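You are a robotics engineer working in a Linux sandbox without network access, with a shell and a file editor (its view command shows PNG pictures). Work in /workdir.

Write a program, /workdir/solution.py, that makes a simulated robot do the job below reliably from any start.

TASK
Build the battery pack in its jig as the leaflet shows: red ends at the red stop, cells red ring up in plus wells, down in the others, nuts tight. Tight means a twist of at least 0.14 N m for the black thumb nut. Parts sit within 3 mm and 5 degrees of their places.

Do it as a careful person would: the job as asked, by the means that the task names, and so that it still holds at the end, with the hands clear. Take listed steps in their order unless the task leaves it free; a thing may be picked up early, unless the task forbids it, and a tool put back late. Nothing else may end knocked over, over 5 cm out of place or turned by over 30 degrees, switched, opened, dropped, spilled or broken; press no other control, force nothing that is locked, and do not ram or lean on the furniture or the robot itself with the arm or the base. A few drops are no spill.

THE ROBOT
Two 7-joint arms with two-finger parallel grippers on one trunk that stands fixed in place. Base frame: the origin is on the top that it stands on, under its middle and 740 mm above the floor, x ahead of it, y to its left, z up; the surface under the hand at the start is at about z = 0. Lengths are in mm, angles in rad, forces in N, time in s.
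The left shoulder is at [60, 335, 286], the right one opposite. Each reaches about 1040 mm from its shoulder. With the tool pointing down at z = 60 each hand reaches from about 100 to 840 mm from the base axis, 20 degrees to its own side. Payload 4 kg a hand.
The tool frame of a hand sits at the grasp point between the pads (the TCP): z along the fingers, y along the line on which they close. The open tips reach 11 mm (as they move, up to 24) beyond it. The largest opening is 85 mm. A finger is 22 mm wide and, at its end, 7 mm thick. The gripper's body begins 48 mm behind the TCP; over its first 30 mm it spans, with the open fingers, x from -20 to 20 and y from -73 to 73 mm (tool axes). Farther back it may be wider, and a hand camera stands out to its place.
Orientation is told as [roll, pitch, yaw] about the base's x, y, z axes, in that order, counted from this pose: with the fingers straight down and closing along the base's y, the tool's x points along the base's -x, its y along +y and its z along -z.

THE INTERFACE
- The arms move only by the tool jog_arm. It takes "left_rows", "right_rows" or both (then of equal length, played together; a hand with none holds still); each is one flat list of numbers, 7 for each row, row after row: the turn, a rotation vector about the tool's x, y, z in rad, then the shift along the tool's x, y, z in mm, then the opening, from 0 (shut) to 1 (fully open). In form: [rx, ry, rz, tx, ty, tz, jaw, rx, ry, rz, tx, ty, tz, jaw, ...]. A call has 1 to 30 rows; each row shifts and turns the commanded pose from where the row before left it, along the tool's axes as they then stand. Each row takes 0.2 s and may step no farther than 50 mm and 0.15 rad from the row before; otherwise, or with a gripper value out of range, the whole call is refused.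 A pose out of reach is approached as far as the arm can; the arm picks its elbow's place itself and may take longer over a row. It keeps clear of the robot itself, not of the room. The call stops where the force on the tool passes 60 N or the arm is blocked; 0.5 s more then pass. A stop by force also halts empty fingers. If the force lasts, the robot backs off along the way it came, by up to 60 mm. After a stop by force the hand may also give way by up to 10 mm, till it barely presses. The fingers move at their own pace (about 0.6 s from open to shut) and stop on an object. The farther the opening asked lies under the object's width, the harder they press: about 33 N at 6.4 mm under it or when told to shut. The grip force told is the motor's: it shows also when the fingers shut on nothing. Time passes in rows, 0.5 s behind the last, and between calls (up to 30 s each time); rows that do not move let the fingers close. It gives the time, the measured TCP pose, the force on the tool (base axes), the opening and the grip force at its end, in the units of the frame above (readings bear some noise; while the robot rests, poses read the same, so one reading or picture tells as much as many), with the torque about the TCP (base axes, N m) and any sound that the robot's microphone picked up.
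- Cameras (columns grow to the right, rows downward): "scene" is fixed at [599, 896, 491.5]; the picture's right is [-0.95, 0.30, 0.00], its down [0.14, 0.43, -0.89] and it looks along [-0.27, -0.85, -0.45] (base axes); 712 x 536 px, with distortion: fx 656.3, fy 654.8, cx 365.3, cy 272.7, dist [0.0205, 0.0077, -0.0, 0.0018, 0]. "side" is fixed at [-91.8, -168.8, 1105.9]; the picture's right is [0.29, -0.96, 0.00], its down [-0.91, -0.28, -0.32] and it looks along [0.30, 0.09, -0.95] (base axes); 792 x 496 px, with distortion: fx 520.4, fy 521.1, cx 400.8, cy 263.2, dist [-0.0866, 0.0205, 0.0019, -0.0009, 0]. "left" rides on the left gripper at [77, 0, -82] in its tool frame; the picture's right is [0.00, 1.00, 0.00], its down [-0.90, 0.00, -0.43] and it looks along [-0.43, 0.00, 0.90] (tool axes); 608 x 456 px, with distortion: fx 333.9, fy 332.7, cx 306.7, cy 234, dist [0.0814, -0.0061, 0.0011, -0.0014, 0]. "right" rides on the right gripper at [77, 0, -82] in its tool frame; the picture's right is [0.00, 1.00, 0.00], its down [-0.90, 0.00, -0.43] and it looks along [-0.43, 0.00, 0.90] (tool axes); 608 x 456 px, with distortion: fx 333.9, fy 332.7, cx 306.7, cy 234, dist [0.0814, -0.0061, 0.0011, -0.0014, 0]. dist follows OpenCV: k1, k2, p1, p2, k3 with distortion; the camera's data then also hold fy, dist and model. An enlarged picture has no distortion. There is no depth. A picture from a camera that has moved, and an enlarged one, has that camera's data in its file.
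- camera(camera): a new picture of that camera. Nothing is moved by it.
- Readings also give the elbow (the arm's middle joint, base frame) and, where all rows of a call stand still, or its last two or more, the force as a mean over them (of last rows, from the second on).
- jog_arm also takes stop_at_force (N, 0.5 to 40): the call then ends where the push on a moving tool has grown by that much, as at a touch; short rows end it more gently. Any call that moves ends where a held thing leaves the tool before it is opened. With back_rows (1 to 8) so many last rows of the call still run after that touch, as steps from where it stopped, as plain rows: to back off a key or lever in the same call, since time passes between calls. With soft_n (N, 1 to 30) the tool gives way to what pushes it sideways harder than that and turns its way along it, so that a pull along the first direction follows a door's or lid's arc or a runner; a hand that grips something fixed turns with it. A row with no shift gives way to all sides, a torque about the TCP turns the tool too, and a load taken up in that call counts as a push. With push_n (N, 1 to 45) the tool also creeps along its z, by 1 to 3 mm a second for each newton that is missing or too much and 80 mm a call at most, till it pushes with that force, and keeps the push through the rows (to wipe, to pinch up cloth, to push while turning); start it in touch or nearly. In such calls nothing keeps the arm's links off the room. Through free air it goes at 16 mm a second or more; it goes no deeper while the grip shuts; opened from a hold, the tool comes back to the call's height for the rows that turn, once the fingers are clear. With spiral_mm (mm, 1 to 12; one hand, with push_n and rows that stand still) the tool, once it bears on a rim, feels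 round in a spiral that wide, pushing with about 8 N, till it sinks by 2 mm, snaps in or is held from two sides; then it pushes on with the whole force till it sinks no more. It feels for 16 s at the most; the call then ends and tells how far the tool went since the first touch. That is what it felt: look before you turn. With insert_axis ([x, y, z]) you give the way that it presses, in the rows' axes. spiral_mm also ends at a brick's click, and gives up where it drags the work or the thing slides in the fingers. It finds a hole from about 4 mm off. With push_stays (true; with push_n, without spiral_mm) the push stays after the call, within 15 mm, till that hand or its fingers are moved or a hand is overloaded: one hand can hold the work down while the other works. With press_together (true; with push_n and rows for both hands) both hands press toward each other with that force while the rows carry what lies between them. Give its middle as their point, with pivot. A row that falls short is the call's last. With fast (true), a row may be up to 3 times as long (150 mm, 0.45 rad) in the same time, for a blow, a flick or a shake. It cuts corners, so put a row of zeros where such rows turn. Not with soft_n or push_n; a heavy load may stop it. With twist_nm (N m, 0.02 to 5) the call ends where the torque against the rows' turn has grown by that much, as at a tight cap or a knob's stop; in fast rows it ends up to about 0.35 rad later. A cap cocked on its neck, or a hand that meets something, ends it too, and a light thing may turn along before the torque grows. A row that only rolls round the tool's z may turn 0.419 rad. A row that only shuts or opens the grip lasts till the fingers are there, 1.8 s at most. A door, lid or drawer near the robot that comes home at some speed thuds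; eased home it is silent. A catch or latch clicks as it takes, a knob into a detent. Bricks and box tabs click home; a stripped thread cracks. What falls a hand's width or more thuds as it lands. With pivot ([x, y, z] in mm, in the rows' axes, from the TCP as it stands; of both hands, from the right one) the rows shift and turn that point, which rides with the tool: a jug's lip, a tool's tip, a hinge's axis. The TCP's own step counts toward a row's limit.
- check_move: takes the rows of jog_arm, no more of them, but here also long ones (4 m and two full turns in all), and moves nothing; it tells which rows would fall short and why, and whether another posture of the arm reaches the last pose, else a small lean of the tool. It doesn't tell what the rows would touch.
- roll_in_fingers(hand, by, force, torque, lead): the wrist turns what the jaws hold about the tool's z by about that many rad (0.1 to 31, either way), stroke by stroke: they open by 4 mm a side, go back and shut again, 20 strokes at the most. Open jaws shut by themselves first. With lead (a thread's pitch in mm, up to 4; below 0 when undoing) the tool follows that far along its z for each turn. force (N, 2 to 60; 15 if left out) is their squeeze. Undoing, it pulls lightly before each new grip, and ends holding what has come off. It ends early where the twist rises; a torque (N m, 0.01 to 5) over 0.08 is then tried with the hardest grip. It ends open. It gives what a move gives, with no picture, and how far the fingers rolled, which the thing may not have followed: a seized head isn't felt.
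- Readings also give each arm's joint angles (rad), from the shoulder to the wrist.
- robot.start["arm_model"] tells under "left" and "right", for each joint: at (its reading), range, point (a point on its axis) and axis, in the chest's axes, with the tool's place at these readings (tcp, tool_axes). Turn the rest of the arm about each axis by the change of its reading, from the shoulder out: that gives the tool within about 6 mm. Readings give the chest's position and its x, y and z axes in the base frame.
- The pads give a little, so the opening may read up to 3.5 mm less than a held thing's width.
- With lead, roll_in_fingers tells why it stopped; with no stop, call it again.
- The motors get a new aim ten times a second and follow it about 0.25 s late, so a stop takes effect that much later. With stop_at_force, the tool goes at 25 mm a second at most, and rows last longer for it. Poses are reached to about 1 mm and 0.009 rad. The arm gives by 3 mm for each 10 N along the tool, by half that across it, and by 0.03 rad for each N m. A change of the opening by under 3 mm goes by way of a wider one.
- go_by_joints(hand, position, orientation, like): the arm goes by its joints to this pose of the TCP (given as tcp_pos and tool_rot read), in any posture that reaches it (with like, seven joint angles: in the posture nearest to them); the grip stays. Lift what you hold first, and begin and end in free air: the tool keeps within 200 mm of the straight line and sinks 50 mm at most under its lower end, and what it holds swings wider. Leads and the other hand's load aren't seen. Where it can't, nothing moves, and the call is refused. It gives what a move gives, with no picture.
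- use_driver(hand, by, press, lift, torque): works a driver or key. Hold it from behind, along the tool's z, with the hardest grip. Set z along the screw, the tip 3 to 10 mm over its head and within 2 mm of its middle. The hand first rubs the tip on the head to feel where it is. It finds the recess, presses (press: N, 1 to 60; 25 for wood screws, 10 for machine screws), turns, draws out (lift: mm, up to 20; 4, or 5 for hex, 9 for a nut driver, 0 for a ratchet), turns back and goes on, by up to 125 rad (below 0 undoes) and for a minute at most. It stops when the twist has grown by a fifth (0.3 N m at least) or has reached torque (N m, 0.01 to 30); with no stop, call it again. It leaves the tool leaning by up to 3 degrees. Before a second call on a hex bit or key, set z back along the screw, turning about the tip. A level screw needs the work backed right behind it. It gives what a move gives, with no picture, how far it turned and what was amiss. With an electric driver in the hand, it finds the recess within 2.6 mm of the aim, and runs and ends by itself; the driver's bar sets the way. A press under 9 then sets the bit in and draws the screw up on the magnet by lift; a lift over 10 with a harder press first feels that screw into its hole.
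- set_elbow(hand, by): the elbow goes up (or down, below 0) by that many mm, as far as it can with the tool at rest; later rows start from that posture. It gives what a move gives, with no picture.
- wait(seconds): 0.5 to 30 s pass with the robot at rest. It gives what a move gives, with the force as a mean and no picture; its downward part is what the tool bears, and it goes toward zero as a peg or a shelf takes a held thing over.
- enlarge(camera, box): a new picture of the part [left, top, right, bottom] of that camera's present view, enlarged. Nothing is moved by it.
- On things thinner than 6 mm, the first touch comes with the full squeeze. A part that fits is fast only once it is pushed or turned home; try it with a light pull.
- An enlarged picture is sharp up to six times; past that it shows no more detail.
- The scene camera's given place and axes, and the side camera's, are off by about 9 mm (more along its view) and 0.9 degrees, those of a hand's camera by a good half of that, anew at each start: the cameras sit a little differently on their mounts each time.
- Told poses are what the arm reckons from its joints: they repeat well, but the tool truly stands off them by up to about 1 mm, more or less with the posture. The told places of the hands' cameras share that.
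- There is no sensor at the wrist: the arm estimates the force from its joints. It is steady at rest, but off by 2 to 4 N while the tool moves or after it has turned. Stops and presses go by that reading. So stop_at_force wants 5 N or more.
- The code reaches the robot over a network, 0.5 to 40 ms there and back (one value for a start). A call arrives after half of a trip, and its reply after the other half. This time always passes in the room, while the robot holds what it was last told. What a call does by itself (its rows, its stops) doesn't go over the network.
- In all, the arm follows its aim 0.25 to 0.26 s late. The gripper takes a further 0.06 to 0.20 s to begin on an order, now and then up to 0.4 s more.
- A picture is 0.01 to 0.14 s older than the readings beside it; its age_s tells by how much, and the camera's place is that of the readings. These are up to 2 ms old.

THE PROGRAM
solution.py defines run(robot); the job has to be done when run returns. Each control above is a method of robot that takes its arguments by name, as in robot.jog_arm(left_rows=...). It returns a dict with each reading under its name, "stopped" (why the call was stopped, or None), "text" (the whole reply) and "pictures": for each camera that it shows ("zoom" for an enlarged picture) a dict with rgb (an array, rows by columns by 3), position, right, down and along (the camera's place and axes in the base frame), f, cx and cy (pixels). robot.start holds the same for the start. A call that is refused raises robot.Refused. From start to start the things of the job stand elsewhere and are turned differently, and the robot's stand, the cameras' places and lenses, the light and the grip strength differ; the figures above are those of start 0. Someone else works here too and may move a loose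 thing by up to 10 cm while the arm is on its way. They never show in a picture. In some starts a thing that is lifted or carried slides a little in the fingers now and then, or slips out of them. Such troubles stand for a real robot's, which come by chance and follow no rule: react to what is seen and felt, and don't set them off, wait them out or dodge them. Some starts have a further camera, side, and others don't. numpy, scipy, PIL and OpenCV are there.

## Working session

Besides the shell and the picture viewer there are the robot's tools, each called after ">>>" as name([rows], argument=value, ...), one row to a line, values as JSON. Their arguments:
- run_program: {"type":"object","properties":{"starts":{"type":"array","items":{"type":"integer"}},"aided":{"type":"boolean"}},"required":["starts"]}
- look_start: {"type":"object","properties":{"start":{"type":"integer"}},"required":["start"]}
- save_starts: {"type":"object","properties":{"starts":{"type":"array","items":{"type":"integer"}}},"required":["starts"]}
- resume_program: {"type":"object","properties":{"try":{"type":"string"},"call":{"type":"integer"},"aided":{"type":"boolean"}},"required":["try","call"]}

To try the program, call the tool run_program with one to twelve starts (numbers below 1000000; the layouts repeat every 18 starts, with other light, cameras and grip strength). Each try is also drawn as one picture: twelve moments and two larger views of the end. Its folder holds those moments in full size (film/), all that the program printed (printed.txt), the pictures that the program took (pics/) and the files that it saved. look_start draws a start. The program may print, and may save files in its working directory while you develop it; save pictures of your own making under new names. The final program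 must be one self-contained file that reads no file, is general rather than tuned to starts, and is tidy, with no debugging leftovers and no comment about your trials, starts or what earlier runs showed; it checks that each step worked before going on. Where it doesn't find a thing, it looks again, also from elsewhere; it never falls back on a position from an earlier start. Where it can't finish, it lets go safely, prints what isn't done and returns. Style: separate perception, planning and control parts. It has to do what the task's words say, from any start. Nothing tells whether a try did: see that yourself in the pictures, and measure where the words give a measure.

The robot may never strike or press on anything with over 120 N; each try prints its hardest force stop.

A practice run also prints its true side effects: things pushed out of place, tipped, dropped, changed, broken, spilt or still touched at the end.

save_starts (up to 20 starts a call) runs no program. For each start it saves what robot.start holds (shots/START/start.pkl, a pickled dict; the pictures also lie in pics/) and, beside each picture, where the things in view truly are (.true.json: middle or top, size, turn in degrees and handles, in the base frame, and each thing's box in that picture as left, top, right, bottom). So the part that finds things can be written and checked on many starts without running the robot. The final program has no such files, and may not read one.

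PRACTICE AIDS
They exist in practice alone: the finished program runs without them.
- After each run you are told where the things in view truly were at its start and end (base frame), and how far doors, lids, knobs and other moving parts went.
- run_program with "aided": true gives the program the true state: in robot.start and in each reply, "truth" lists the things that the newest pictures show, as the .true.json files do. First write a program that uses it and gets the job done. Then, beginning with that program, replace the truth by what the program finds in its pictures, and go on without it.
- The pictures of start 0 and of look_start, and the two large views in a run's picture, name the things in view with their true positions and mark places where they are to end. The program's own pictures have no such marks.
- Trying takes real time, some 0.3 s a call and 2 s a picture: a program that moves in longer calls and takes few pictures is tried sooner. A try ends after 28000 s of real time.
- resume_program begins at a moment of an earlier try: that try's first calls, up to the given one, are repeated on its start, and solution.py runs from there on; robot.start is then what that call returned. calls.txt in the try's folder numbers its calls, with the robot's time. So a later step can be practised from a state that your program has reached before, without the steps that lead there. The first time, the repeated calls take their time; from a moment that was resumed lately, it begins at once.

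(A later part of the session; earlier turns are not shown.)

```bash
cd /workdir && cat src/65_skills*
```

```text
class Crew:
    """Both arms, moving about one world without meeting."""

    def __init__(self, robot):
        self.arms = [Arm(robot, side) for side in ("left", "right")]
        self.world = World(np.vstack([arm.ground() for arm in self.arms]))
        self.plan = Planner(self.world, self.arms)

    def travel(self, arm, postures, other_stays=False):
        """Takes an arm to the last of postures, after sending the other one home if that is near any of them."""
        postures, other = np.reshape(postures, (-1, 7)), self.plan.other(arm)
        if not (other_stays or other.at_home) and self.plan.crowds(arm, postures):
            self.travel(other, other.home, True)
        if np.abs(postures[-1] - arm.joints).max() < 0.02:
            return
        ways = self.plan.route(arm, postures[-1])
        if not (other_stays or other.at_home) and (ways is None or len(ways) > 2):
            self.travel(other, other.home, True)
            ways = self.plan.route(arm, postures[-1])
        ways = ways or self.plan.route(arm, postures[-1], thorough=True)
        if ways is None:
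            raise Setback(f"the {arm.side} arm has no free way")
        if not all(arm.swing_to(way) for way in ways):
            raise Setback(f"the {arm.side} arm was stopped on its way")

    def rise(self, arm):
        """Lifts a hand, and what it holds, clear of all that lies on the table; opens it if it is empty."""
        points = hand_probes(round(arm.opening))[0]
        lowest = carry(arm.pose, np.vstack([points, arm.load()]) if arm.held else points)[:, 2].min()
        if lowest < CLUTTER_TOP + 10:
            lift, scenery = CLUTTER_TOP + 15 - lowest, self.plan.scenery()
            rooms = [min(scenery.distance(carry(above(arm.pose, share * lift, slanted), points), 4.0).min()
                         for share in (0.25, 0.5, 0.75, 1)) for slanted in (False, True)]
            if not arm.jog(above(arm.pose, lift, rooms[1] > rooms[0] + 4), 15, stop_at_force=25) and arm.short:
                inward = unit((arm.chain.shoulder - arm.pose[:3, 3]) * [1, 1, 0])
                arm.jog(shift(60 * inward + 50 * Z) @ arm.pose, 15)
        if not arm.held:
            arm.set_opening(FULL_OPENING)

    def go_home(self):
        """Sends both arms home, first the one that has a free way."""
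        for arm in sorted(self.arms, key=lambda a: self.plan.route(a, a.home) is None):
            self.travel(arm, arm.home, True)

    def view(self, arm, points=None, rim=8.0):
        """A picture of a hand's camera: of all that it sees, or enlarged around points."""
        view = (points is not None and arm.close_up(points, rim)) or arm.picture()
        view.robot = [solid for a in self.arms for solid in a.solids()] + self.plan.fixtures()
        return view


class Scout:
    """Finds what lies where."""
    FINGER_BOXES = ((0, 290, 221, 456), (387, 290, 608, 456))
    QUARTERS = [(x, y, x + 336, y + 252) for x in (0, 272) for y in (0, 204)]

    def __init__(self, crew):
        self.crew, self.world, self.plan = crew, crew.world, crew.plan

    def lookouts(self, around=None):
        """Moves the arms from lookout to lookout till all of the table, or what lies around a point, has been shown."""
        for _ in range(16):
            spots = self.world.unsearched()
            spots = spots[np.min([np.linalg.norm((spots - a.chain.shoulder)[:, :2], axis=1)
                                  for a in self.crew.arms], axis=0) < 950]
            if around is not None:
                spots = spots[np.linalg.norm((spots - around)[:, :2], axis=1) < 220]
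            found = self.plan.lookout(spots, 25)
            if not found:
                return
            arm, joints = found
            try:
                self.crew.travel(arm, joints)
                yield arm
            except Setback:
                self.world.searched |= in_sight(arm.chain.forward(joints)[2] @ CAMERA, self.world.GRID)

    def survey(self):
        """The first look round, in which the hands' cameras are also calibrated on the open fingers."""
        views, pairs = [], {arm: [] for arm in self.crew.arms}
        for arm in self.crew.arms:
            arm.set_opening(FULL_OPENING)
            arm.jog(shift(0, 0, max(0, 390 - arm.pose[2, 3])) @ arm.pose)
        for arm in itertools.chain(self.crew.arms, self.lookouts()):
            view = self.crew.view(arm)
            self.world.chart(view)
            views.append((arm, view))
            if len(pairs[arm]) < 3:
                pairs[arm].append((copy.copy(view), [arm.picture(box) for box in self.FINGER_BOXES]))
            self.choose_homes()
        for arm in self.crew.arms:
            arm.mount = camera_mount(pairs[arm])[1]
        for arm, view in views:
            view.pose = view.told @ arm.mount
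        detect(self.world, [view for _, view in views], SEARCH_ORDER)
        self.find((LEAFLET, JIG))
        self.world.floor = 0.0
        self.world.add_board_rest()
        self.choose_homes()

    def choose_homes(self):
        for arm in self.crew.arms:
            arm.home = self.plan.home(arm)

    def find(self, kinds):
        """Looks for the missing things of these kinds: near where one was lost, then all over the table."""
        rounds = [(self.world.lost_at, False)] * (self.world.lost_at is not None) + [(None, False), (None, True)]
        whim = self.plan.whim
        for around, eager in rounds:
            if not self.world.missing(kinds):
                break
            self.world.searched[:] = False
            self.plan.whim = whim + 0.6 * eager
            for arm in self.lookouts(around):
                views = [self.crew.view(arm)]
                self.world.chart(views[0])
                review(self.world, views[0])
                if NUT in self.world.missing(kinds):
                    views += [arm.picture(box) for box in self.QUARTERS]
                for view in views:
                    view.robot = views[0].robot
                detect(self.world, views[1:] or views, SEARCH_ORDER if self.world.floor else PARTS, eager)
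                if not self.world.missing(kinds):
                    break
        self.plan.whim, self.world.lost_at = whim, None

    def check_around(self, arm, focus):
        """Brings the loose parts up to date with what a hand's camera shows."""
        view = self.crew.view(arm)
        review(self.world, view, focus)
        detect(self.world, [view], PARTS)

    def look_at(self, thing):
        """Looks at a loose thing anew, from wherever it shows well."""
        found = self.plan.viewpoint(self.crew.arms, thing.skin[::5], (240, 320, 420), without=[thing], need=0.5)
        if found:
            self.crew.travel(*found)
            self.check_target(found[0], thing)

    def check_target(self, arm, thing):
        """Looks at a thing from its hover, to see that it is still there, and exactly where."""
        self.check_around(arm, thing.middle)
        view = thing in self.world.things and self.crew.view(arm, thing.skin, 20.0)
        if not view or not confirm(thing, view, self.world):
            self.world.lost_at = thing.middle
            raise Setback(f"the {thing.kind.name} is not where it was")
        return view

    def check_again(self, arm, thing, earlier):
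        """Looks at a thing from near by, together with an earlier view."""
        view = self.crew.view(arm, thing.skin)
        open_share, agreeing = presence(thing, view, self.world)
        gone = open_share > 0.3 and min(agreeing, refit(copy.copy(thing), [view], self.world, 2.0)) < 0.45
        if gone or refit(thing, [earlier, view], self.world, 2.0) < 0.45:
            raise Setback(f"the {thing.kind.name} has moved")

    def check_grip(self, arm):
        """Measures how a part sits between the fingers."""
        arm.settle()
        arm.held.pose = arm.likely_part_pose
        found = locate_held(arm.held, arm.pose, self.crew.view(arm, arm.held.skin, 14.0), self.world)
        if found.support > 0.6:
            arm.grip = Grip(inv(found.pose) @ arm.pose, arm.grip.width)

    def sight_handover(self, giver, taker):
        """Where the giver's part is, as the taker reckons places."""
        skin = carry(giver.part_pose, giver.held.kind.skin)
        own, across = self.crew.view(giver, skin), self.crew.view(taker, skin)
        own.wobble, across.wobble = (0.05, 0.0002), (1.2, 0.004)
        own.blockers = across.blockers = Shape(own.robot)
        told, part = across.pose, held_guess(giver.held.kind, giver.likely_part_pose, giver.pose)
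        fit([part], [own, across], 4.0)
        if part.support < 0.45:
            raise Setback(f"the {giver.held.kind.name} is not seen where it was held")
        return told @ inv(across.pose) @ part.pose

    def sight_slot(self, arm, observer, slot):
        """Measures a held part and the base of its slot against each other, from two sides if may be."""
        arm.settle()
        skin, base = carry(arm.part_pose, slot.kind.skin), self.world.of(slot.base)[0]
        views = [self.crew.view(arm, np.vstack([skin, base.skin]))]
        if slot.kind.size < 100:
            views.append(self.crew.view(arm, skin, 14.0))
        for view in views:
            view.wobble = (0.05, 0.0002)
        if observer:
            views.append(self.crew.view(observer, np.vstack([skin, base.skin])))
            views[-1].wobble = (1.2, 0.004)
        starts = [arm.pose @ turn(Y, pivoted) @ inv(arm.pose) @ arm.likely_part_pose
                  for pivoted in (0, 0.07, -0.07, 0.15, -0.15)]
        part, under = locate_on_base([held_guess(slot.kind, start, arm.pose) for start in starts],
                                     slot, views, self.world)
        if min(part.support, under.support) < 0.5:
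            raise Setback(f"the {slot.kind.name} is not seen clearly over its place")
        arm.grip = Grip(inv(part.pose) @ arm.pose, arm.grip.width)
        self.world.place_base(slot, under.pose)

    def sight_seat(self, arms, slot):
        """How a part lies against its seat, in the seat's axes, or None where it is not seen there."""
        thing, base = slot.thing, self.world.of(slot.base)[0]
        points = np.vstack([thing.skin, base.skin]) if slot.kind.size > 100 else thing.skin
        views = [self.crew.view(arm, points, 8.0 if slot.kind.size > 100 else 45.0) for arm in arms]
        for view in views[1:]:
            view.wobble = (1.2, 0.004)
        spread = (2, 2, 0.3 if slot.kind is NUT and len(views) == 1 else 3, 0.03, 0.03, 0.02)
        part, under = locate_on_base([Guess(slot.kind.shape, thing.pose, spread)], slot, views, self.world)
        if part.support < 0.55 or presence(Thing(slot.kind, part.pose), views[0], self.world, [thing])[1] < 0.5:
            return None
        return inv(under.pose @ slot.seat) @ part.pose

    def sight_nut(self, arm, nut):
        """Where a nut on its post is, as that arm reckons places."""
        view = self.crew.view(arm, nut.skin, 20.0)
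        view.blockers = Shape(view.robot)
        view.wobble, guess = (0.05, 0.0002), Guess(NUT.shape, nut.pose, (2, 2, 0.3, 0.01, 0.01, 0.001))
        fit([guess], [view], 3.0)
        return (guess if guess.support > 0.6 else nut).pose[:3, 3]
```

```bash
cd /workdir && cat src/40_world.py src/45_detection.py
```

```text
# =============================================================================
# Perception: what is where on the table
# =============================================================================

@dataclass(eq=False)
class Thing:
    kind: Kind
    pose: np.ndarray
    state: str = "loose"             # or "held", or "seated"

    @property
    def middle(self):
        return carry(self.pose, self.kind.middle)

    @property
    def skin(self):
        return carry(self.pose, self.kind.skin)


def fence(points):
    """The convex outline of points, as rows of inward normal and offset."""
    corners = cv2.convexHull(np.asarray(points, np.float32)[:, :2].copy())[:, 0].astype(float)
    normals = unit(np.roll(corners, -1, 0) - corners)[:, ::-1] * [-1, 1]
    return np.c_[normals, -(normals * corners).sum(1)]


def depth_in(outline, points):
    return (points[..., :2] @ outline[:, :2].T + outline[:, 2]).min(-1)


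def in_sight(camera, points, screen=None):
    """Which points on the table a hand's camera at that pose shows well."""
    local, ways = carry(inv(camera), points), points - camera[:3, 3]
    ranges = np.linalg.norm(ways, axis=1)
    good = (np.abs(local[:, :2]) * CAMERA_FOCAL < local[:, 2:] * (CAMERA_SIZE / 2 - 45)).all(1)
    good &= -ways[:, 2] > 0.68 * ranges
    if screen is not None:
        good[good] = screen.cast(camera[:3, 3], unit(ways[good]), 8.0)[0] > ranges[good] - 45
    return good


class World:
    """The things known so far, and how far the table reaches: walls may stand anywhere beyond it."""
    SHEET = (96, 121)
    GRID = np.c_[np.indices(SHEET).reshape(2, -1).T * 20.0 - (500, 1200), np.zeros(math.prod(SHEET))]

    def __init__(self, robot_ground):
        self.things, self.phantoms, self.lost_at = [], [], None
        self.floor = 285.0           # until the tall leaflet has been looked for, the arms stay above its height
        self.robot_ground = robot_ground
        self.table_seen, self.glimpsed, self.searched = np.zeros((3, len(self.GRID)), bool)
        self.table = self.room = fence(robot_ground)
        self.table_corners = robot_ground * [1, 1, 0]

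    def of(self, kind):
        return [thing for thing in self.things if thing.kind is kind]

    def loose(self, kind=None):
        return [t for t in self.things if t.kind in PARTS and t.state == "loose" and kind in (None, t.kind)]

    def missing(self, kinds=PARTS):
        return [kind for kind in kinds if len(self.of(kind)) < kind.count]

    def standing(self, without=()):
        return [thing for thing in self.things if thing.state != "held" and thing not in without]

    def solids(self, without=()):
        return [solid for thing in self.standing(without) for solid in placed(thing.pose, thing.kind.solids)]

    def seat(self, slot):
        return self.of(slot.base)[0].pose @ slot.seat

    def base(self, slot):
        """What a slot's part is set on: those things, and their shape as one."""
        first = self.of(slot.base)[0]
        things = [first] + [t for t in self.things if t.state == "seated" and t not in (first, slot.thing)
                            and first.kind is CASE]
        return things, Shape(s for t in things for s in placed(inv(first.pose) @ t.pose, t.kind.solids))

    def place_base(self, slot, where):
        """Corrects the pose of a slot's base, and of all that sits on it."""
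        things = self.base(slot)[0]
        change = where @ inv(things[0].pose)
        for thing in things:
            thing.pose = change @ thing.pose

    def add_board_rest(self):
        """A board that lies high over the parts holder hides the rest under it."""
        for board in self.of(BOARD):
            if 13 < board.pose[2, 3] < 24 and board.pose[2, 2] > 0.99 and not self.of(BOARD_REST):
                self.things.append(Thing(BOARD_REST, shift(board.pose[:3, 3] * [1, 1, 0]) @ turn(Z, heading(board.pose))))

    def levels(self, view, pixel):
        """The heights on which a thing seen at a pixel may lie."""
        ray = view.rays([pixel])
        reach = Shape(self.solids()).cast(view.eye, ray)[0][0]
        top = view.eye[2] + reach * ray[0, 2] if reach < np.inf else 0
        return [0, 7] + [top] * bool(14 < top < 130)

    def buried(self, thing):
        """Whether a thing would lie inside another one."""
        return Shape(self.solids([thing])).distance(thing.middle[None])[0] < -1

    def heights_under(self, thing, points):
        """For each point, the height of what lies under it, other than that thing."""
        under = Shape(s for s in self.solids([thing]) if s.pose[2, 3] < points[:, 2].min() + 8)
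        eye = points.mean(0) + 1e4 * Z
        rays = unit(points - eye)
        return np.maximum(eye[2] + under.cast(eye, rays)[0] * rays[:, 2], 0)

    def grounded(self, thing, where, eye):
        """The pose, further along the line of sight from eye, in which a thing just bears on what is under it."""
        skin = carry(where, thing.kind.skin)
        gap = (skin[:, 2] - self.heights_under(thing, skin)).min()
        sight = unit(skin.mean(0) - eye)
        return shift(sight * gap / max(-sight[2], 0.5)) @ where if abs(gap) < 8 else where

    def laid_flat(self, thing, where):
        """The nearest pose in which a thing rests level on what is known to be under it, or None."""
        kind = thing.kind
        where = kind.unspun(where)
        up = max(kind.ups, key=lambda u: abs(where[2, :3] @ u) if kind.twins is HALF_TURN and not u[2] else where[2, :3] @ u)
        up = up * np.sign(where[2, :3] @ up)
        if where[2, :3] @ up < 0.97:
            return None
        middle = carry(where, kind.middle)
        where = shift(middle) @ pose(swing(where[:3, :3] @ up, Z)) @ shift(-middle) @ where
        skin = carry(where, kind.skin)
        foot = skin[skin[:, 2] < skin[:, 2].min() + 1.5]
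        tops = self.heights_under(thing, foot)
        bearing = foot[tops > tops.max() - 1]
        if len(bearing) < len(foot) and not np.all([(bearing - middle) @ ray_of(k * PI / 6) > 1.5
                                                    for k in range(12)] @ np.ones(len(bearing))):
            return None
        drop = skin[:, 2].min() - tops.max()
        return shift(0, 0, -drop) @ where if abs(drop) < 8 else None

    def inside(self, points):
        return depth_in(self.room, points) + 20

    def table_points(self, rim=0.0):
        return self.GRID[depth_in(self.table, self.GRID) > rim]

    def unsearched(self):
        """Points of the table, and of the unknown around it, that no picture has shown well yet."""
        depth = depth_in(self.table, self.GRID)
        return self.GRID[~self.searched & ((depth > 0) | (depth > -150) & ~self.glimpsed)]

    def chart(self, view):
        """Notes what a view shows of the table top, and widens the known room by it."""
        screen = Shape(view.robot + [s for t in self.things if t.kind in TALL for s in placed(t.pose, t.kind.solids)])
        self.searched |= in_sight(view.pose, self.GRID, screen)
        pixels, ways = view.project(self.GRID), unit(self.GRID - view.eye)
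        shown = view.holds(pixels, 3) & (ways[:, 2] < -0.35) & (ways @ view.pose[:3, 2] > 0)
        shown[shown] = np.isinf(screen.cast(view.eye, ways[shown], 8.0)[0])
        self.glimpsed |= shown & (ways[:, 2] < -0.5)
        columns, rows = np.round(pixels[shown]).astype(int).T
        top = cv2.erode((view.odds[..., TABLE] > 0.6).astype(np.uint8), np.ones((3, 3), np.uint8))
        self.table_seen[shown] |= top[rows, columns] > 0
        solid = cv2.morphologyEx(self.table_seen.reshape(self.SHEET).astype(np.uint8), cv2.MORPH_OPEN, np.ones((2, 2)))
        _, labels, stats, _ = cv2.connectedComponentsWithStats(solid)
        points = self.GRID[((labels > 0) & (stats[labels, cv2.CC_STAT_AREA] > 25)).ravel()]
        if len(points):
            self.table, self.room = fence(points), fence(np.vstack([points, self.robot_ground]))
            self.table_corners = points[depth_in(self.table, points) < 0.1]
class Evidence:
    """For each pixel of a view: by how much each colour would explain it better than what is known."""

    def __init__(self, view, world, without=()):
        self.view = view
        self.likeness = view.odds @ LIKENESS
        self.robot = view.silhouette(solid.corners(4.0) for solid in view.robot)
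        self.taken = np.zeros_like(self.robot)
        self.expected = np.zeros(view.odds.shape, bool)
        self.expected[..., TABLE] = True
        self.expected[..., GREY:WHITE + 1] = ~view.silhouette([world.table_corners])[..., None]
        for thing in world.standing(without):
            self.explain(thing)

    def explain(self, thing):
        kind, solids = thing.kind, placed(thing.pose, thing.kind.shape.bulk)
        if kind in PLATES:
            self.expected[self.view.silhouette([solids.pop(0).corners(2.0)]), GREY] = True
        covered = self.view.silhouette(solid.corners(12.0 if kind in TALL else 1.5) for solid in solids)
        self.expected[covered] |= kind in TALL or (LIKENESS[:, kind.shape.colours[kind.shape.colours < OTHER]] > 0.25).any(1)
        holes = [s for s in placed(thing.pose, kind.solids) if s.mark and s.colour in (OTHER, DARK)]
        self.expected[self.view.silhouette(hole.corners(2.0) for hole in holes), DARK] = True
        self.taken |= covered
        self.__dict__.pop("gains", None)

    def gains(self):
        gains = self.likeness - (self.view.odds * self.expected).sum(-1, keepdims=True) - np.float32(0.15)
        gains[self.taken] = np.maximum(gains[self.taken], -0.25)
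        gains[self.robot] = 0
        return np.pad(gains, ((1, 1), (1, 1), (0, 0)))

    def blobs(self, kind, world):
        """Unexplained patches of a kind's key colour: their areas, and points on them."""
        mask = (self.gains[1:-1, 1:-1, kind.key] > 0.45).astype(np.uint8)
        count, labels, stats, middles = cv2.connectedComponentsWithStats(
            cv2.morphologyEx(mask, cv2.MORPH_OPEN, np.ones((3, 3))))
        height = min(kind.key_middle[2], 40)
        for index, spot in enumerate(self.view.at_height(middles, height)):
            area = stats[index, cv2.CC_STAT_AREA] / self.view.scale(spot) ** 2
            if index and area > 0.035 * kind.key_area and depth_in(world.table, spot) > -25:
                yield area, np.argwhere(labels == index)[:, ::-1]

    def merit(self, spot, radius):
        """How openly and how steeply the view shows the table round a spot."""
        pixels = self.view.project(spot + radius * np.array([0 * X, X, Y, -X, -Y]))
        columns, rows = np.round(pixels[self.view.holds(pixels)]).astype(int).T
        return (~self.robot[rows, columns]).sum() / 5 * unit(self.view.eye - spot)[2]

    def sample(self, kind, poses):
        """Where a kind's surface patches fall at each pose, and how much of the picture each covers."""
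        view, surface = self.view, kind.surface
        frames = (inv(view.pose) @ poses).astype(np.float32)
        points = frames[:, :3, :3] @ surface.points.T.astype(np.float32) + frames[:, :3, 3:]
        normals = frames[:, :3, :3] @ surface.normals.T.astype(np.float32)
        depths = np.maximum(points[:, 2], 30)
        shares = np.maximum(-(points * normals).sum(1), 0) * surface.areas.astype(np.float32) / depths ** 3
        columns, rows = (np.clip(points[:, k] / depths * view.focal[k] + view.centre[k] + 1.5, 0, view.size[k] + 1)
                         .astype(np.int32) for k in (0, 1))
        return rows, columns, shares

    def score(self, kind, poses, near):
        """The area, at the distance of near, that a kind explains at each pose."""
        rows, columns, shares = self.sample(kind, poses)
        depth = self.view.focal[0] / self.view.scale(near)
        return (self.gains[rows, columns, kind.surface.colours] * shares).sum(1) * depth ** 2

    def match(self, kind, where):
        """Which shares of a kind at a pose lie open to view, and show their own colour there."""
        rows, columns, shares = (found[0] for found in self.sample(kind, where[None]))
        shares = shares / max(shares.sum(), 1e-12)
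        agree = self.gains[rows, columns, kind.surface.colours] > 0.15
        return shares @ (agree | np.pad(~self.taken & ~self.robot, 1)[rows, columns]), shares @ agree


def trial_poses(kind, up, view, pixels, levels, random):
    """Poses with that side up in which a kind's key colour falls on a patch of pixels."""
    keys = kind.surface.points[kind.surface.colours == kind.key]
    count = 24 if kind.round and abs(up[2]) else 144 if kind.size < 100 else 288
    blend = (np.arange(count) % 4 / 3)[:, None]
    batches = []
    for level in levels:
        rest = shift(0, 0, level) @ kind.resting(up)
        poses = np.tile(rest, (count, 1, 1))
        poses[:, :3] = spins(2, np.arange(count) * 2 * PI / count) @ rest[:3]
        anchors, targets = keys[random.integers(len(keys), size=count)], pixels[random.integers(len(pixels), size=count)]
        anchors = kind.key_middle + blend * (anchors - kind.key_middle)
        targets = pixels.mean(0) + blend * (targets - pixels.mean(0))
        anchors = np.einsum("nij,nj->ni", poses[:, :3, :3], anchors) + poses[:, :3, 3]
        poses[:, :2, 3] += (view.at_height(targets, anchors[:, 2:]) - anchors)[:, :2]
        batches.append(poses)
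    return np.vstack(batches)


def climb(kind, start, score, random, rounds, reach):
    """Improves a pose by trying many small changes of it; returns its score and the pose."""
    upright = kind not in PARTS
    arms = carry(start, kind.skin) - carry(start, kind.middle)
    for stride in reach * 0.72 ** np.arange(rounds):
        axes = start[:3, :3]
        levers = np.sqrt((np.cross(arms[:, None], axes.T) ** 2).sum(2).mean(0))
        steps = random.normal(size=(40, 6)) * stride * (random.random((40, 6)) < 0.6)
        steps[:, 3:] = np.clip(steps[:, 3:] / np.maximum(levers, 25), -0.3, 0.3) @ axes.T
        steps *= (1, 1, 0, 0, 0, 1) if upright else (1, 1, 0.6, 0.6, 0.6, 1)
        steps[0] = 0
        middle = carry(start, kind.middle)

        def changed(by):
            poses = np.tile(start, (len(by), 1, 1))
            poses[:, :3, 3] -= middle
            poses[:, :3] = Rotation.from_rotvec(by[:, 3:]).as_matrix() @ poses[:, :3]
            poses[:, :3, 3] += middle + by[:, :3]
            return poses

        order = np.argsort(-score(changed(steps)))
        finalists = changed(np.array([steps[order[:count]].mean(0) for count in (1, 3, 8)]))
        scores = score(finalists)
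        start = finalists[scores.argmax()]
    return scores.max(), start


def search(kind, batches, levels, evidence, random):
    """For each batch of trial poses that shows promise, the pose near them that explains the views best."""
    near = (batches[0] @ np.r_[kind.middle, 1])[:, :3].mean(0)
    ups = np.array([twin[:3, :3] @ up for up in kind.ups for twin in kind.twins])
    hull = kind.skin[::3].T

    def score(poses):
        lean = 1 - (poses[:, 2, :3] @ ups.T).max(1)
        afloat = np.abs((poses[:, 2, :3] @ hull).min(1) + poses[:, 2, 3] - np.c_[levels]).min(0)
        found = sum(e.score(kind, poses, near) for e in evidence) / len(evidence)
        return found / kind.face - (0.5 if kind.size > 100 else 1.5) * lean - 0.02 * np.maximum(afloat - 2, 0)

    reach, found = 4 + kind.size / 25, []
    scores = [score(trials) for trials in batches]
    for trials, values in zip(batches, scores):
        if values.max() < max(map(np.max, scores)) - 0.35 and trials is not batches[0]:
            continue
        starts = []
        for index in np.argsort(-values)[:60]:
            if len(starts) < 4 and not any(kind.alike(trials[index], start, 25 + kind.size / 8, 0.5) for start in starts):
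                starts.append(trials[index])
        climbed = sorted((climb(kind, start, score, random, 5, reach) for start in starts), key=lambda c: -c[0])
        rivals = [c for c in climbed[1:] if c[0] > climbed[0][0] - 0.2
                  and not kind.alike(c[1], climbed[0][1], 10 + kind.size / 20, 0.6) and kind is not NUT]
        found += [climb(kind, start, score, random, 8, reach / 2) for value, start in climbed[:1] + rivals[:1]
                  if value > -0.1]
    return [(value, where) for value, where in found
            if value > max(f[0] for f in found) - (0.5 if kind is NUT else 0.25)]


def bore_contrast(nut, view):
    """By how much a nut's bore is darker than all of the face round it, as a log ratio."""
    def ring(radius):
        return np.array([radius * ray_of(k * PI / 5) for k in range(10)])

    middles = np.vstack([np.zeros(3), ring(0.8), ring(1.6)]) + 11 * Z
    points = middles[:, None] + np.vstack([np.zeros(3), ring(5.8)])
    pixels = view.project(carry(nut.pose, points)).astype(np.float32)
    logs = np.log(cv2.remap(view.blurred(0.7), pixels, None, cv2.INTER_CUBIC).clip(0).mean(2) + 3)
    return max(0.0, (logs[:, 1:].min(1) - logs[:, 0] - 0.5 * np.ptp(logs[:, 1:], axis=1)).max())


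def refit(thing, views, world, span):
    """Fits a thing's edges to views, lying flat if what is under it allows that; returns the fit's support."""
    kind, others = thing.kind, world.solids([thing])
    for view in views:
        view.blockers = Shape(view.robot + others)

    def fitted(start, spread):
        guess, cameras = Guess(kind.shape, start, spread), [view.pose for view in views]
        fit([guess], views, span)
        for view, camera in zip(views, cameras):
            view.pose = camera
        return guess

    flat = (6, 6, 0.3, 0.002, 0.002, 0.1)
    best = fitted(thing.pose, (6, 6, 5, 0.12, 0.12, 0.1) if kind in PARTS else flat)
    if kind in PARTS:
        least, bearing = best.support - 0.1, world.grounded(thing, best.pose, views[-1].eye)
        resting = world.laid_flat(thing, bearing)
        rests = [(resting, flat)] * (resting is not None) + [(bearing, (6, 6, 0.4, 0.06, 0.06, 0.1))]
        best = next((guess for guess in itertools.starmap(fitted, rests) if guess.support > least), best)
    thing.pose = kind.unspun(best.pose)
    return best.support


def shows(thing, evidence, least=0.55):
    """Whether enough of a thing lies open to view, and mostly in its own colours."""
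    open_share, agreeing = np.sum([e.match(thing.kind, thing.pose) for e in evidence], axis=0)
    return open_share > 0.45 and agreeing > least * open_share


def appraise(thing, score, evidence, world):
    """Fits a thing to the evidence, and tells how much speaks for it there."""
    views = [e.view for e in evidence]
    worth = min(score, 0.8) + 1.5 * refit(thing, views, world, 4.0) - 0.1 * (thing.pose[2, 2] < 0.7)
    if thing.kind is NUT:
        bore = min(1.0, 3 * max(bore_contrast(thing, view) for view in views))
        worth += bore - 0.65 if thing.pose[2, 2] > 0.7 else -0.35
    DEBUG.append((thing.kind.name, thing.middle.round(), round(math.degrees(math.acos(np.clip(thing.pose[2,2],-1,1)))), 'sc', round(score, 2), len(views), round(worth, 2)))
    return worth


def candidates(kind, view, pixels, evidence, world, random):
    """Things of a kind that may lie on a patch of pixels, each with its worth."""
    levels = world.levels(view, pixels.mean(0)) + [18] * (kind is BOARD) if kind in PARTS else [0]
    batches = [trial_poses(kind, up, view, pixels, levels, random) for up in kind.ups]
    for score, where in search(kind, batches, levels, evidence, random):
        thing = Thing(kind, where)
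        if score > 0.1 and shows(thing, evidence) and (kind not in PARTS or not world.buried(thing)):
            yield appraise(thing, score, evidence, world), thing


def detect(world, views, kinds, eager=False):
    """Adds to the world the missing things of these kinds that the views show."""
    random = np.random.default_rng(len(world.things))
    evidence = [Evidence(view, world) for view in views] if world.missing(kinds) else []
    for kind in world.missing(kinds):
        least = (1.35 if kind in PARTS else 0.7) - 0.25 * eager
        known = None
        while known != len(world.things) and world.missing([kind]):
            known, found = len(world.things), []
            tried = [spot for phantom, spot in world.phantoms if phantom is kind]
            blobs = sorted(((abs(math.log(area / (0.3 * kind.key_area))), pixels, e) for e in evidence
                            for area, pixels in e.blobs(kind, world)), key=lambda blob: blob[0])
            budget = len(tried) + (36 if kind is NUT else 12)
            for _, pixels, seen_in in blobs:
                spot = seen_in.view.at_height(pixels.mean(0), min(kind.key_middle[2], 40))
                if len(tried) < budget and all(norm((spot - old)[:2]) > 8 + kind.size / 12 for old in tried):
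                    tried.append(spot)
                    best = sorted(evidence, key=lambda e: -e.merit(spot, kind.size / 2))[:3]
                    best = [e for e in best if e is seen_in or e.merit(spot, kind.size / 2) > 0.25] or [seen_in]
                    found += [(*c, best) for c in candidates(kind, seen_in.view, pixels, best, world, random)]
            for worth, thing, best in sorted(found, key=lambda f: -f[0]):
                if (worth > least and world.missing([kind]) and shows(thing, best, 0.3)
                        and (kind not in PARTS or not world.buried(thing))):
                    world.things.append(thing)
                    DEBUG.append(('  ACCEPT', kind.name, thing.middle.round(), round(worth, 2)))
                    for e in evidence:
                        e.explain(thing)


def presence(thing, view, world, without=()):
    """Which share of a thing lies open to a view, and how much of that shows in its colours, give or take 3 mm."""
    surface = thing.kind.surface
    points = carry(thing.pose, surface.points)
    rays = unit(points - view.eye)
    shares = np.maximum(-(rays * (surface.normals @ thing.pose[:3, :3].T)).sum(1), 0) * surface.areas
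    shares /= shares.sum()
    hidden = Shape(view.robot + world.solids([thing, *without])).cast(view.eye, rays, 2.0)[0]
    shares *= (hidden > np.linalg.norm(points - view.eye, axis=1) - 4) & (rays @ view.pose[:3, 2] > 0.3)
    shares *= view.holds(view.project(points), 8)
    best = 0.0
    for dx, dy in itertools.product((0, -3, 3), repeat=2):
        columns, rows = np.round(np.clip(view.project(points + (dx, dy, 0)), 0, view.size - 1)).astype(int).T
        best = max(best, shares @ ((view.odds[rows, columns] * LIKENESS.T[surface.colours]).sum(1) > 0.25))
    return shares.sum(), best / max(shares.sum(), 1e-9)


def review(world, view, focus=None):
    """Forgets the loose parts that a view shows to be gone, and fits those near the focus anew."""
    for thing in world.loose():
        open_share, agreeing = presence(thing, view, world)
        steep = unit(view.eye - thing.middle)[2] > 0.6
        DEBUG.append(('present', thing.kind.name, thing.middle.round(), round(open_share, 2), round(agreeing, 2))) if open_share > .4 and agreeing < .8 else 0
        if open_share > 0.4 and agreeing < 0.45 and steep:
            world.things.remove(thing)
            world.lost_at = thing.middle
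        elif open_share > 0.6 and focus is not None and np.linalg.norm(thing.skin - focus, axis=1).min() < 110:
            before = thing.pose
            if refit(thing, [view], world, 5.0) < 0.55:
                thing.pose = before


def confirm(thing, view, world):
    """Looks hard at a thing that is to be picked: corrects its pose, or forgets it. Tells whether it is there."""
    kind, evidence = thing.kind, [Evidence(view, world, [thing])]
    world.things.remove(thing)
    keys = carry(thing.pose, kind.surface.points[kind.surface.colours == kind.key])
    rivals = list(candidates(kind, view, view.project(keys), evidence, world, np.random.default_rng(0)))
    score = evidence[0].score(kind, thing.pose[None], thing.middle)[0] / kind.face
    worth, best = max(rivals + [(appraise(thing, score, evidence, world) + 0.1, thing)], key=lambda rival: rival[0])
    if worth < 1.3:
        world.phantoms.append((kind, thing.middle))
        return False
    thing.pose = best.pose
    world.things.append(thing)
    return True


def held_guess(kind, where, tool):
    return Guess(kind.shape, where, (4, 0.6, 4, 0.015, 0.08, 0.015), tool)


def slid_poses(kind, where, tool, view, world):
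    """Poses that a held part may have slid to, judging by its colours."""
    slides = np.array([tool @ shift(x, 0, z) @ turn(Y, angle) @ inv(tool) @ where for x, z, angle in itertools.product(
        np.arange(-15, 16, 3), np.arange(-6, 19, 3), np.linspace(-0.9, 0.9, 13) * (1 if kind.size < 100 else 0.6))])
    evidence = Evidence(view, world)
    found = []
    for index in np.argsort(-evidence.score(kind, slides, carry(where, kind.middle)))[:100]:
        if len(found) < 3 and not any(kind.alike(slides[index], other, 4, 0.15) for other in found):
            found.append(slides[index])
    return found


def locate_held(part, tool, view, world):
    """The fit of a held part in a view of the holding hand's own camera."""
    view.wobble, view.blockers = (0.05, 0.0002), Shape(view.robot)

    def fitted(start):
        guess = held_guess(part.kind, start, tool)
        fit([guess], [view], 4.0)
        agreeing = presence(Thing(part.kind, guess.pose), view, world)[1]
        DEBUG.append(('held', part.kind.name, (between(np.eye(4), inv(tool) @ guess.pose @ inv(part.pose) @ tool) * [1,1,1,1e3,1e3,1e3]).round(1), round(guess.support, 2), round(agreeing, 2)))
        return guess.support + agreeing, guess

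    worth, best = fitted(part.pose)
    if worth < 1.62:
        rivals = [fitted(start) for start in slid_poses(part.kind, part.pose, tool, view, world)]
        worth, best = max([(worth + 0.08, best)] + [rival for rival in rivals if rival[1].support > best.support + 0.05],
                          key=lambda found: found[0])
    return best


def locate_on_base(guesses, slot, views, world):
    """Fits a part together with the base of its slot, from one guess after the other
    till one fits well; returns the best fits of the part and of the base."""
    things, shape = world.base(slot)
    level = shift(*things[0].pose[:2, 3], JIG_FLOOR * (slot.base is CASE)) @ turn(Z, heading(things[0].pose))
    cameras, found = [view.pose for view in views], []
    for part in guesses:
        for view, camera in zip(views, cameras):
            view.pose, view.blockers = camera, Shape(view.robot + world.solids(things + [slot.thing]))
        base = Guess(shape, level, (1.5, 1.5, 0.8, 0.002, 0.002, 0.01))
        fit([part, base], views, 3.5)
        if min(part.support, base.support) < 0.8:
            fit([part, base], views, 3.5)
        found.append((part.support + base.support + 0.06 * (not found), part, base))
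        if part.support > 0.72:
            break
    return max(found, key=lambda entry: entry[0])[1:]
DEBUG = []
```

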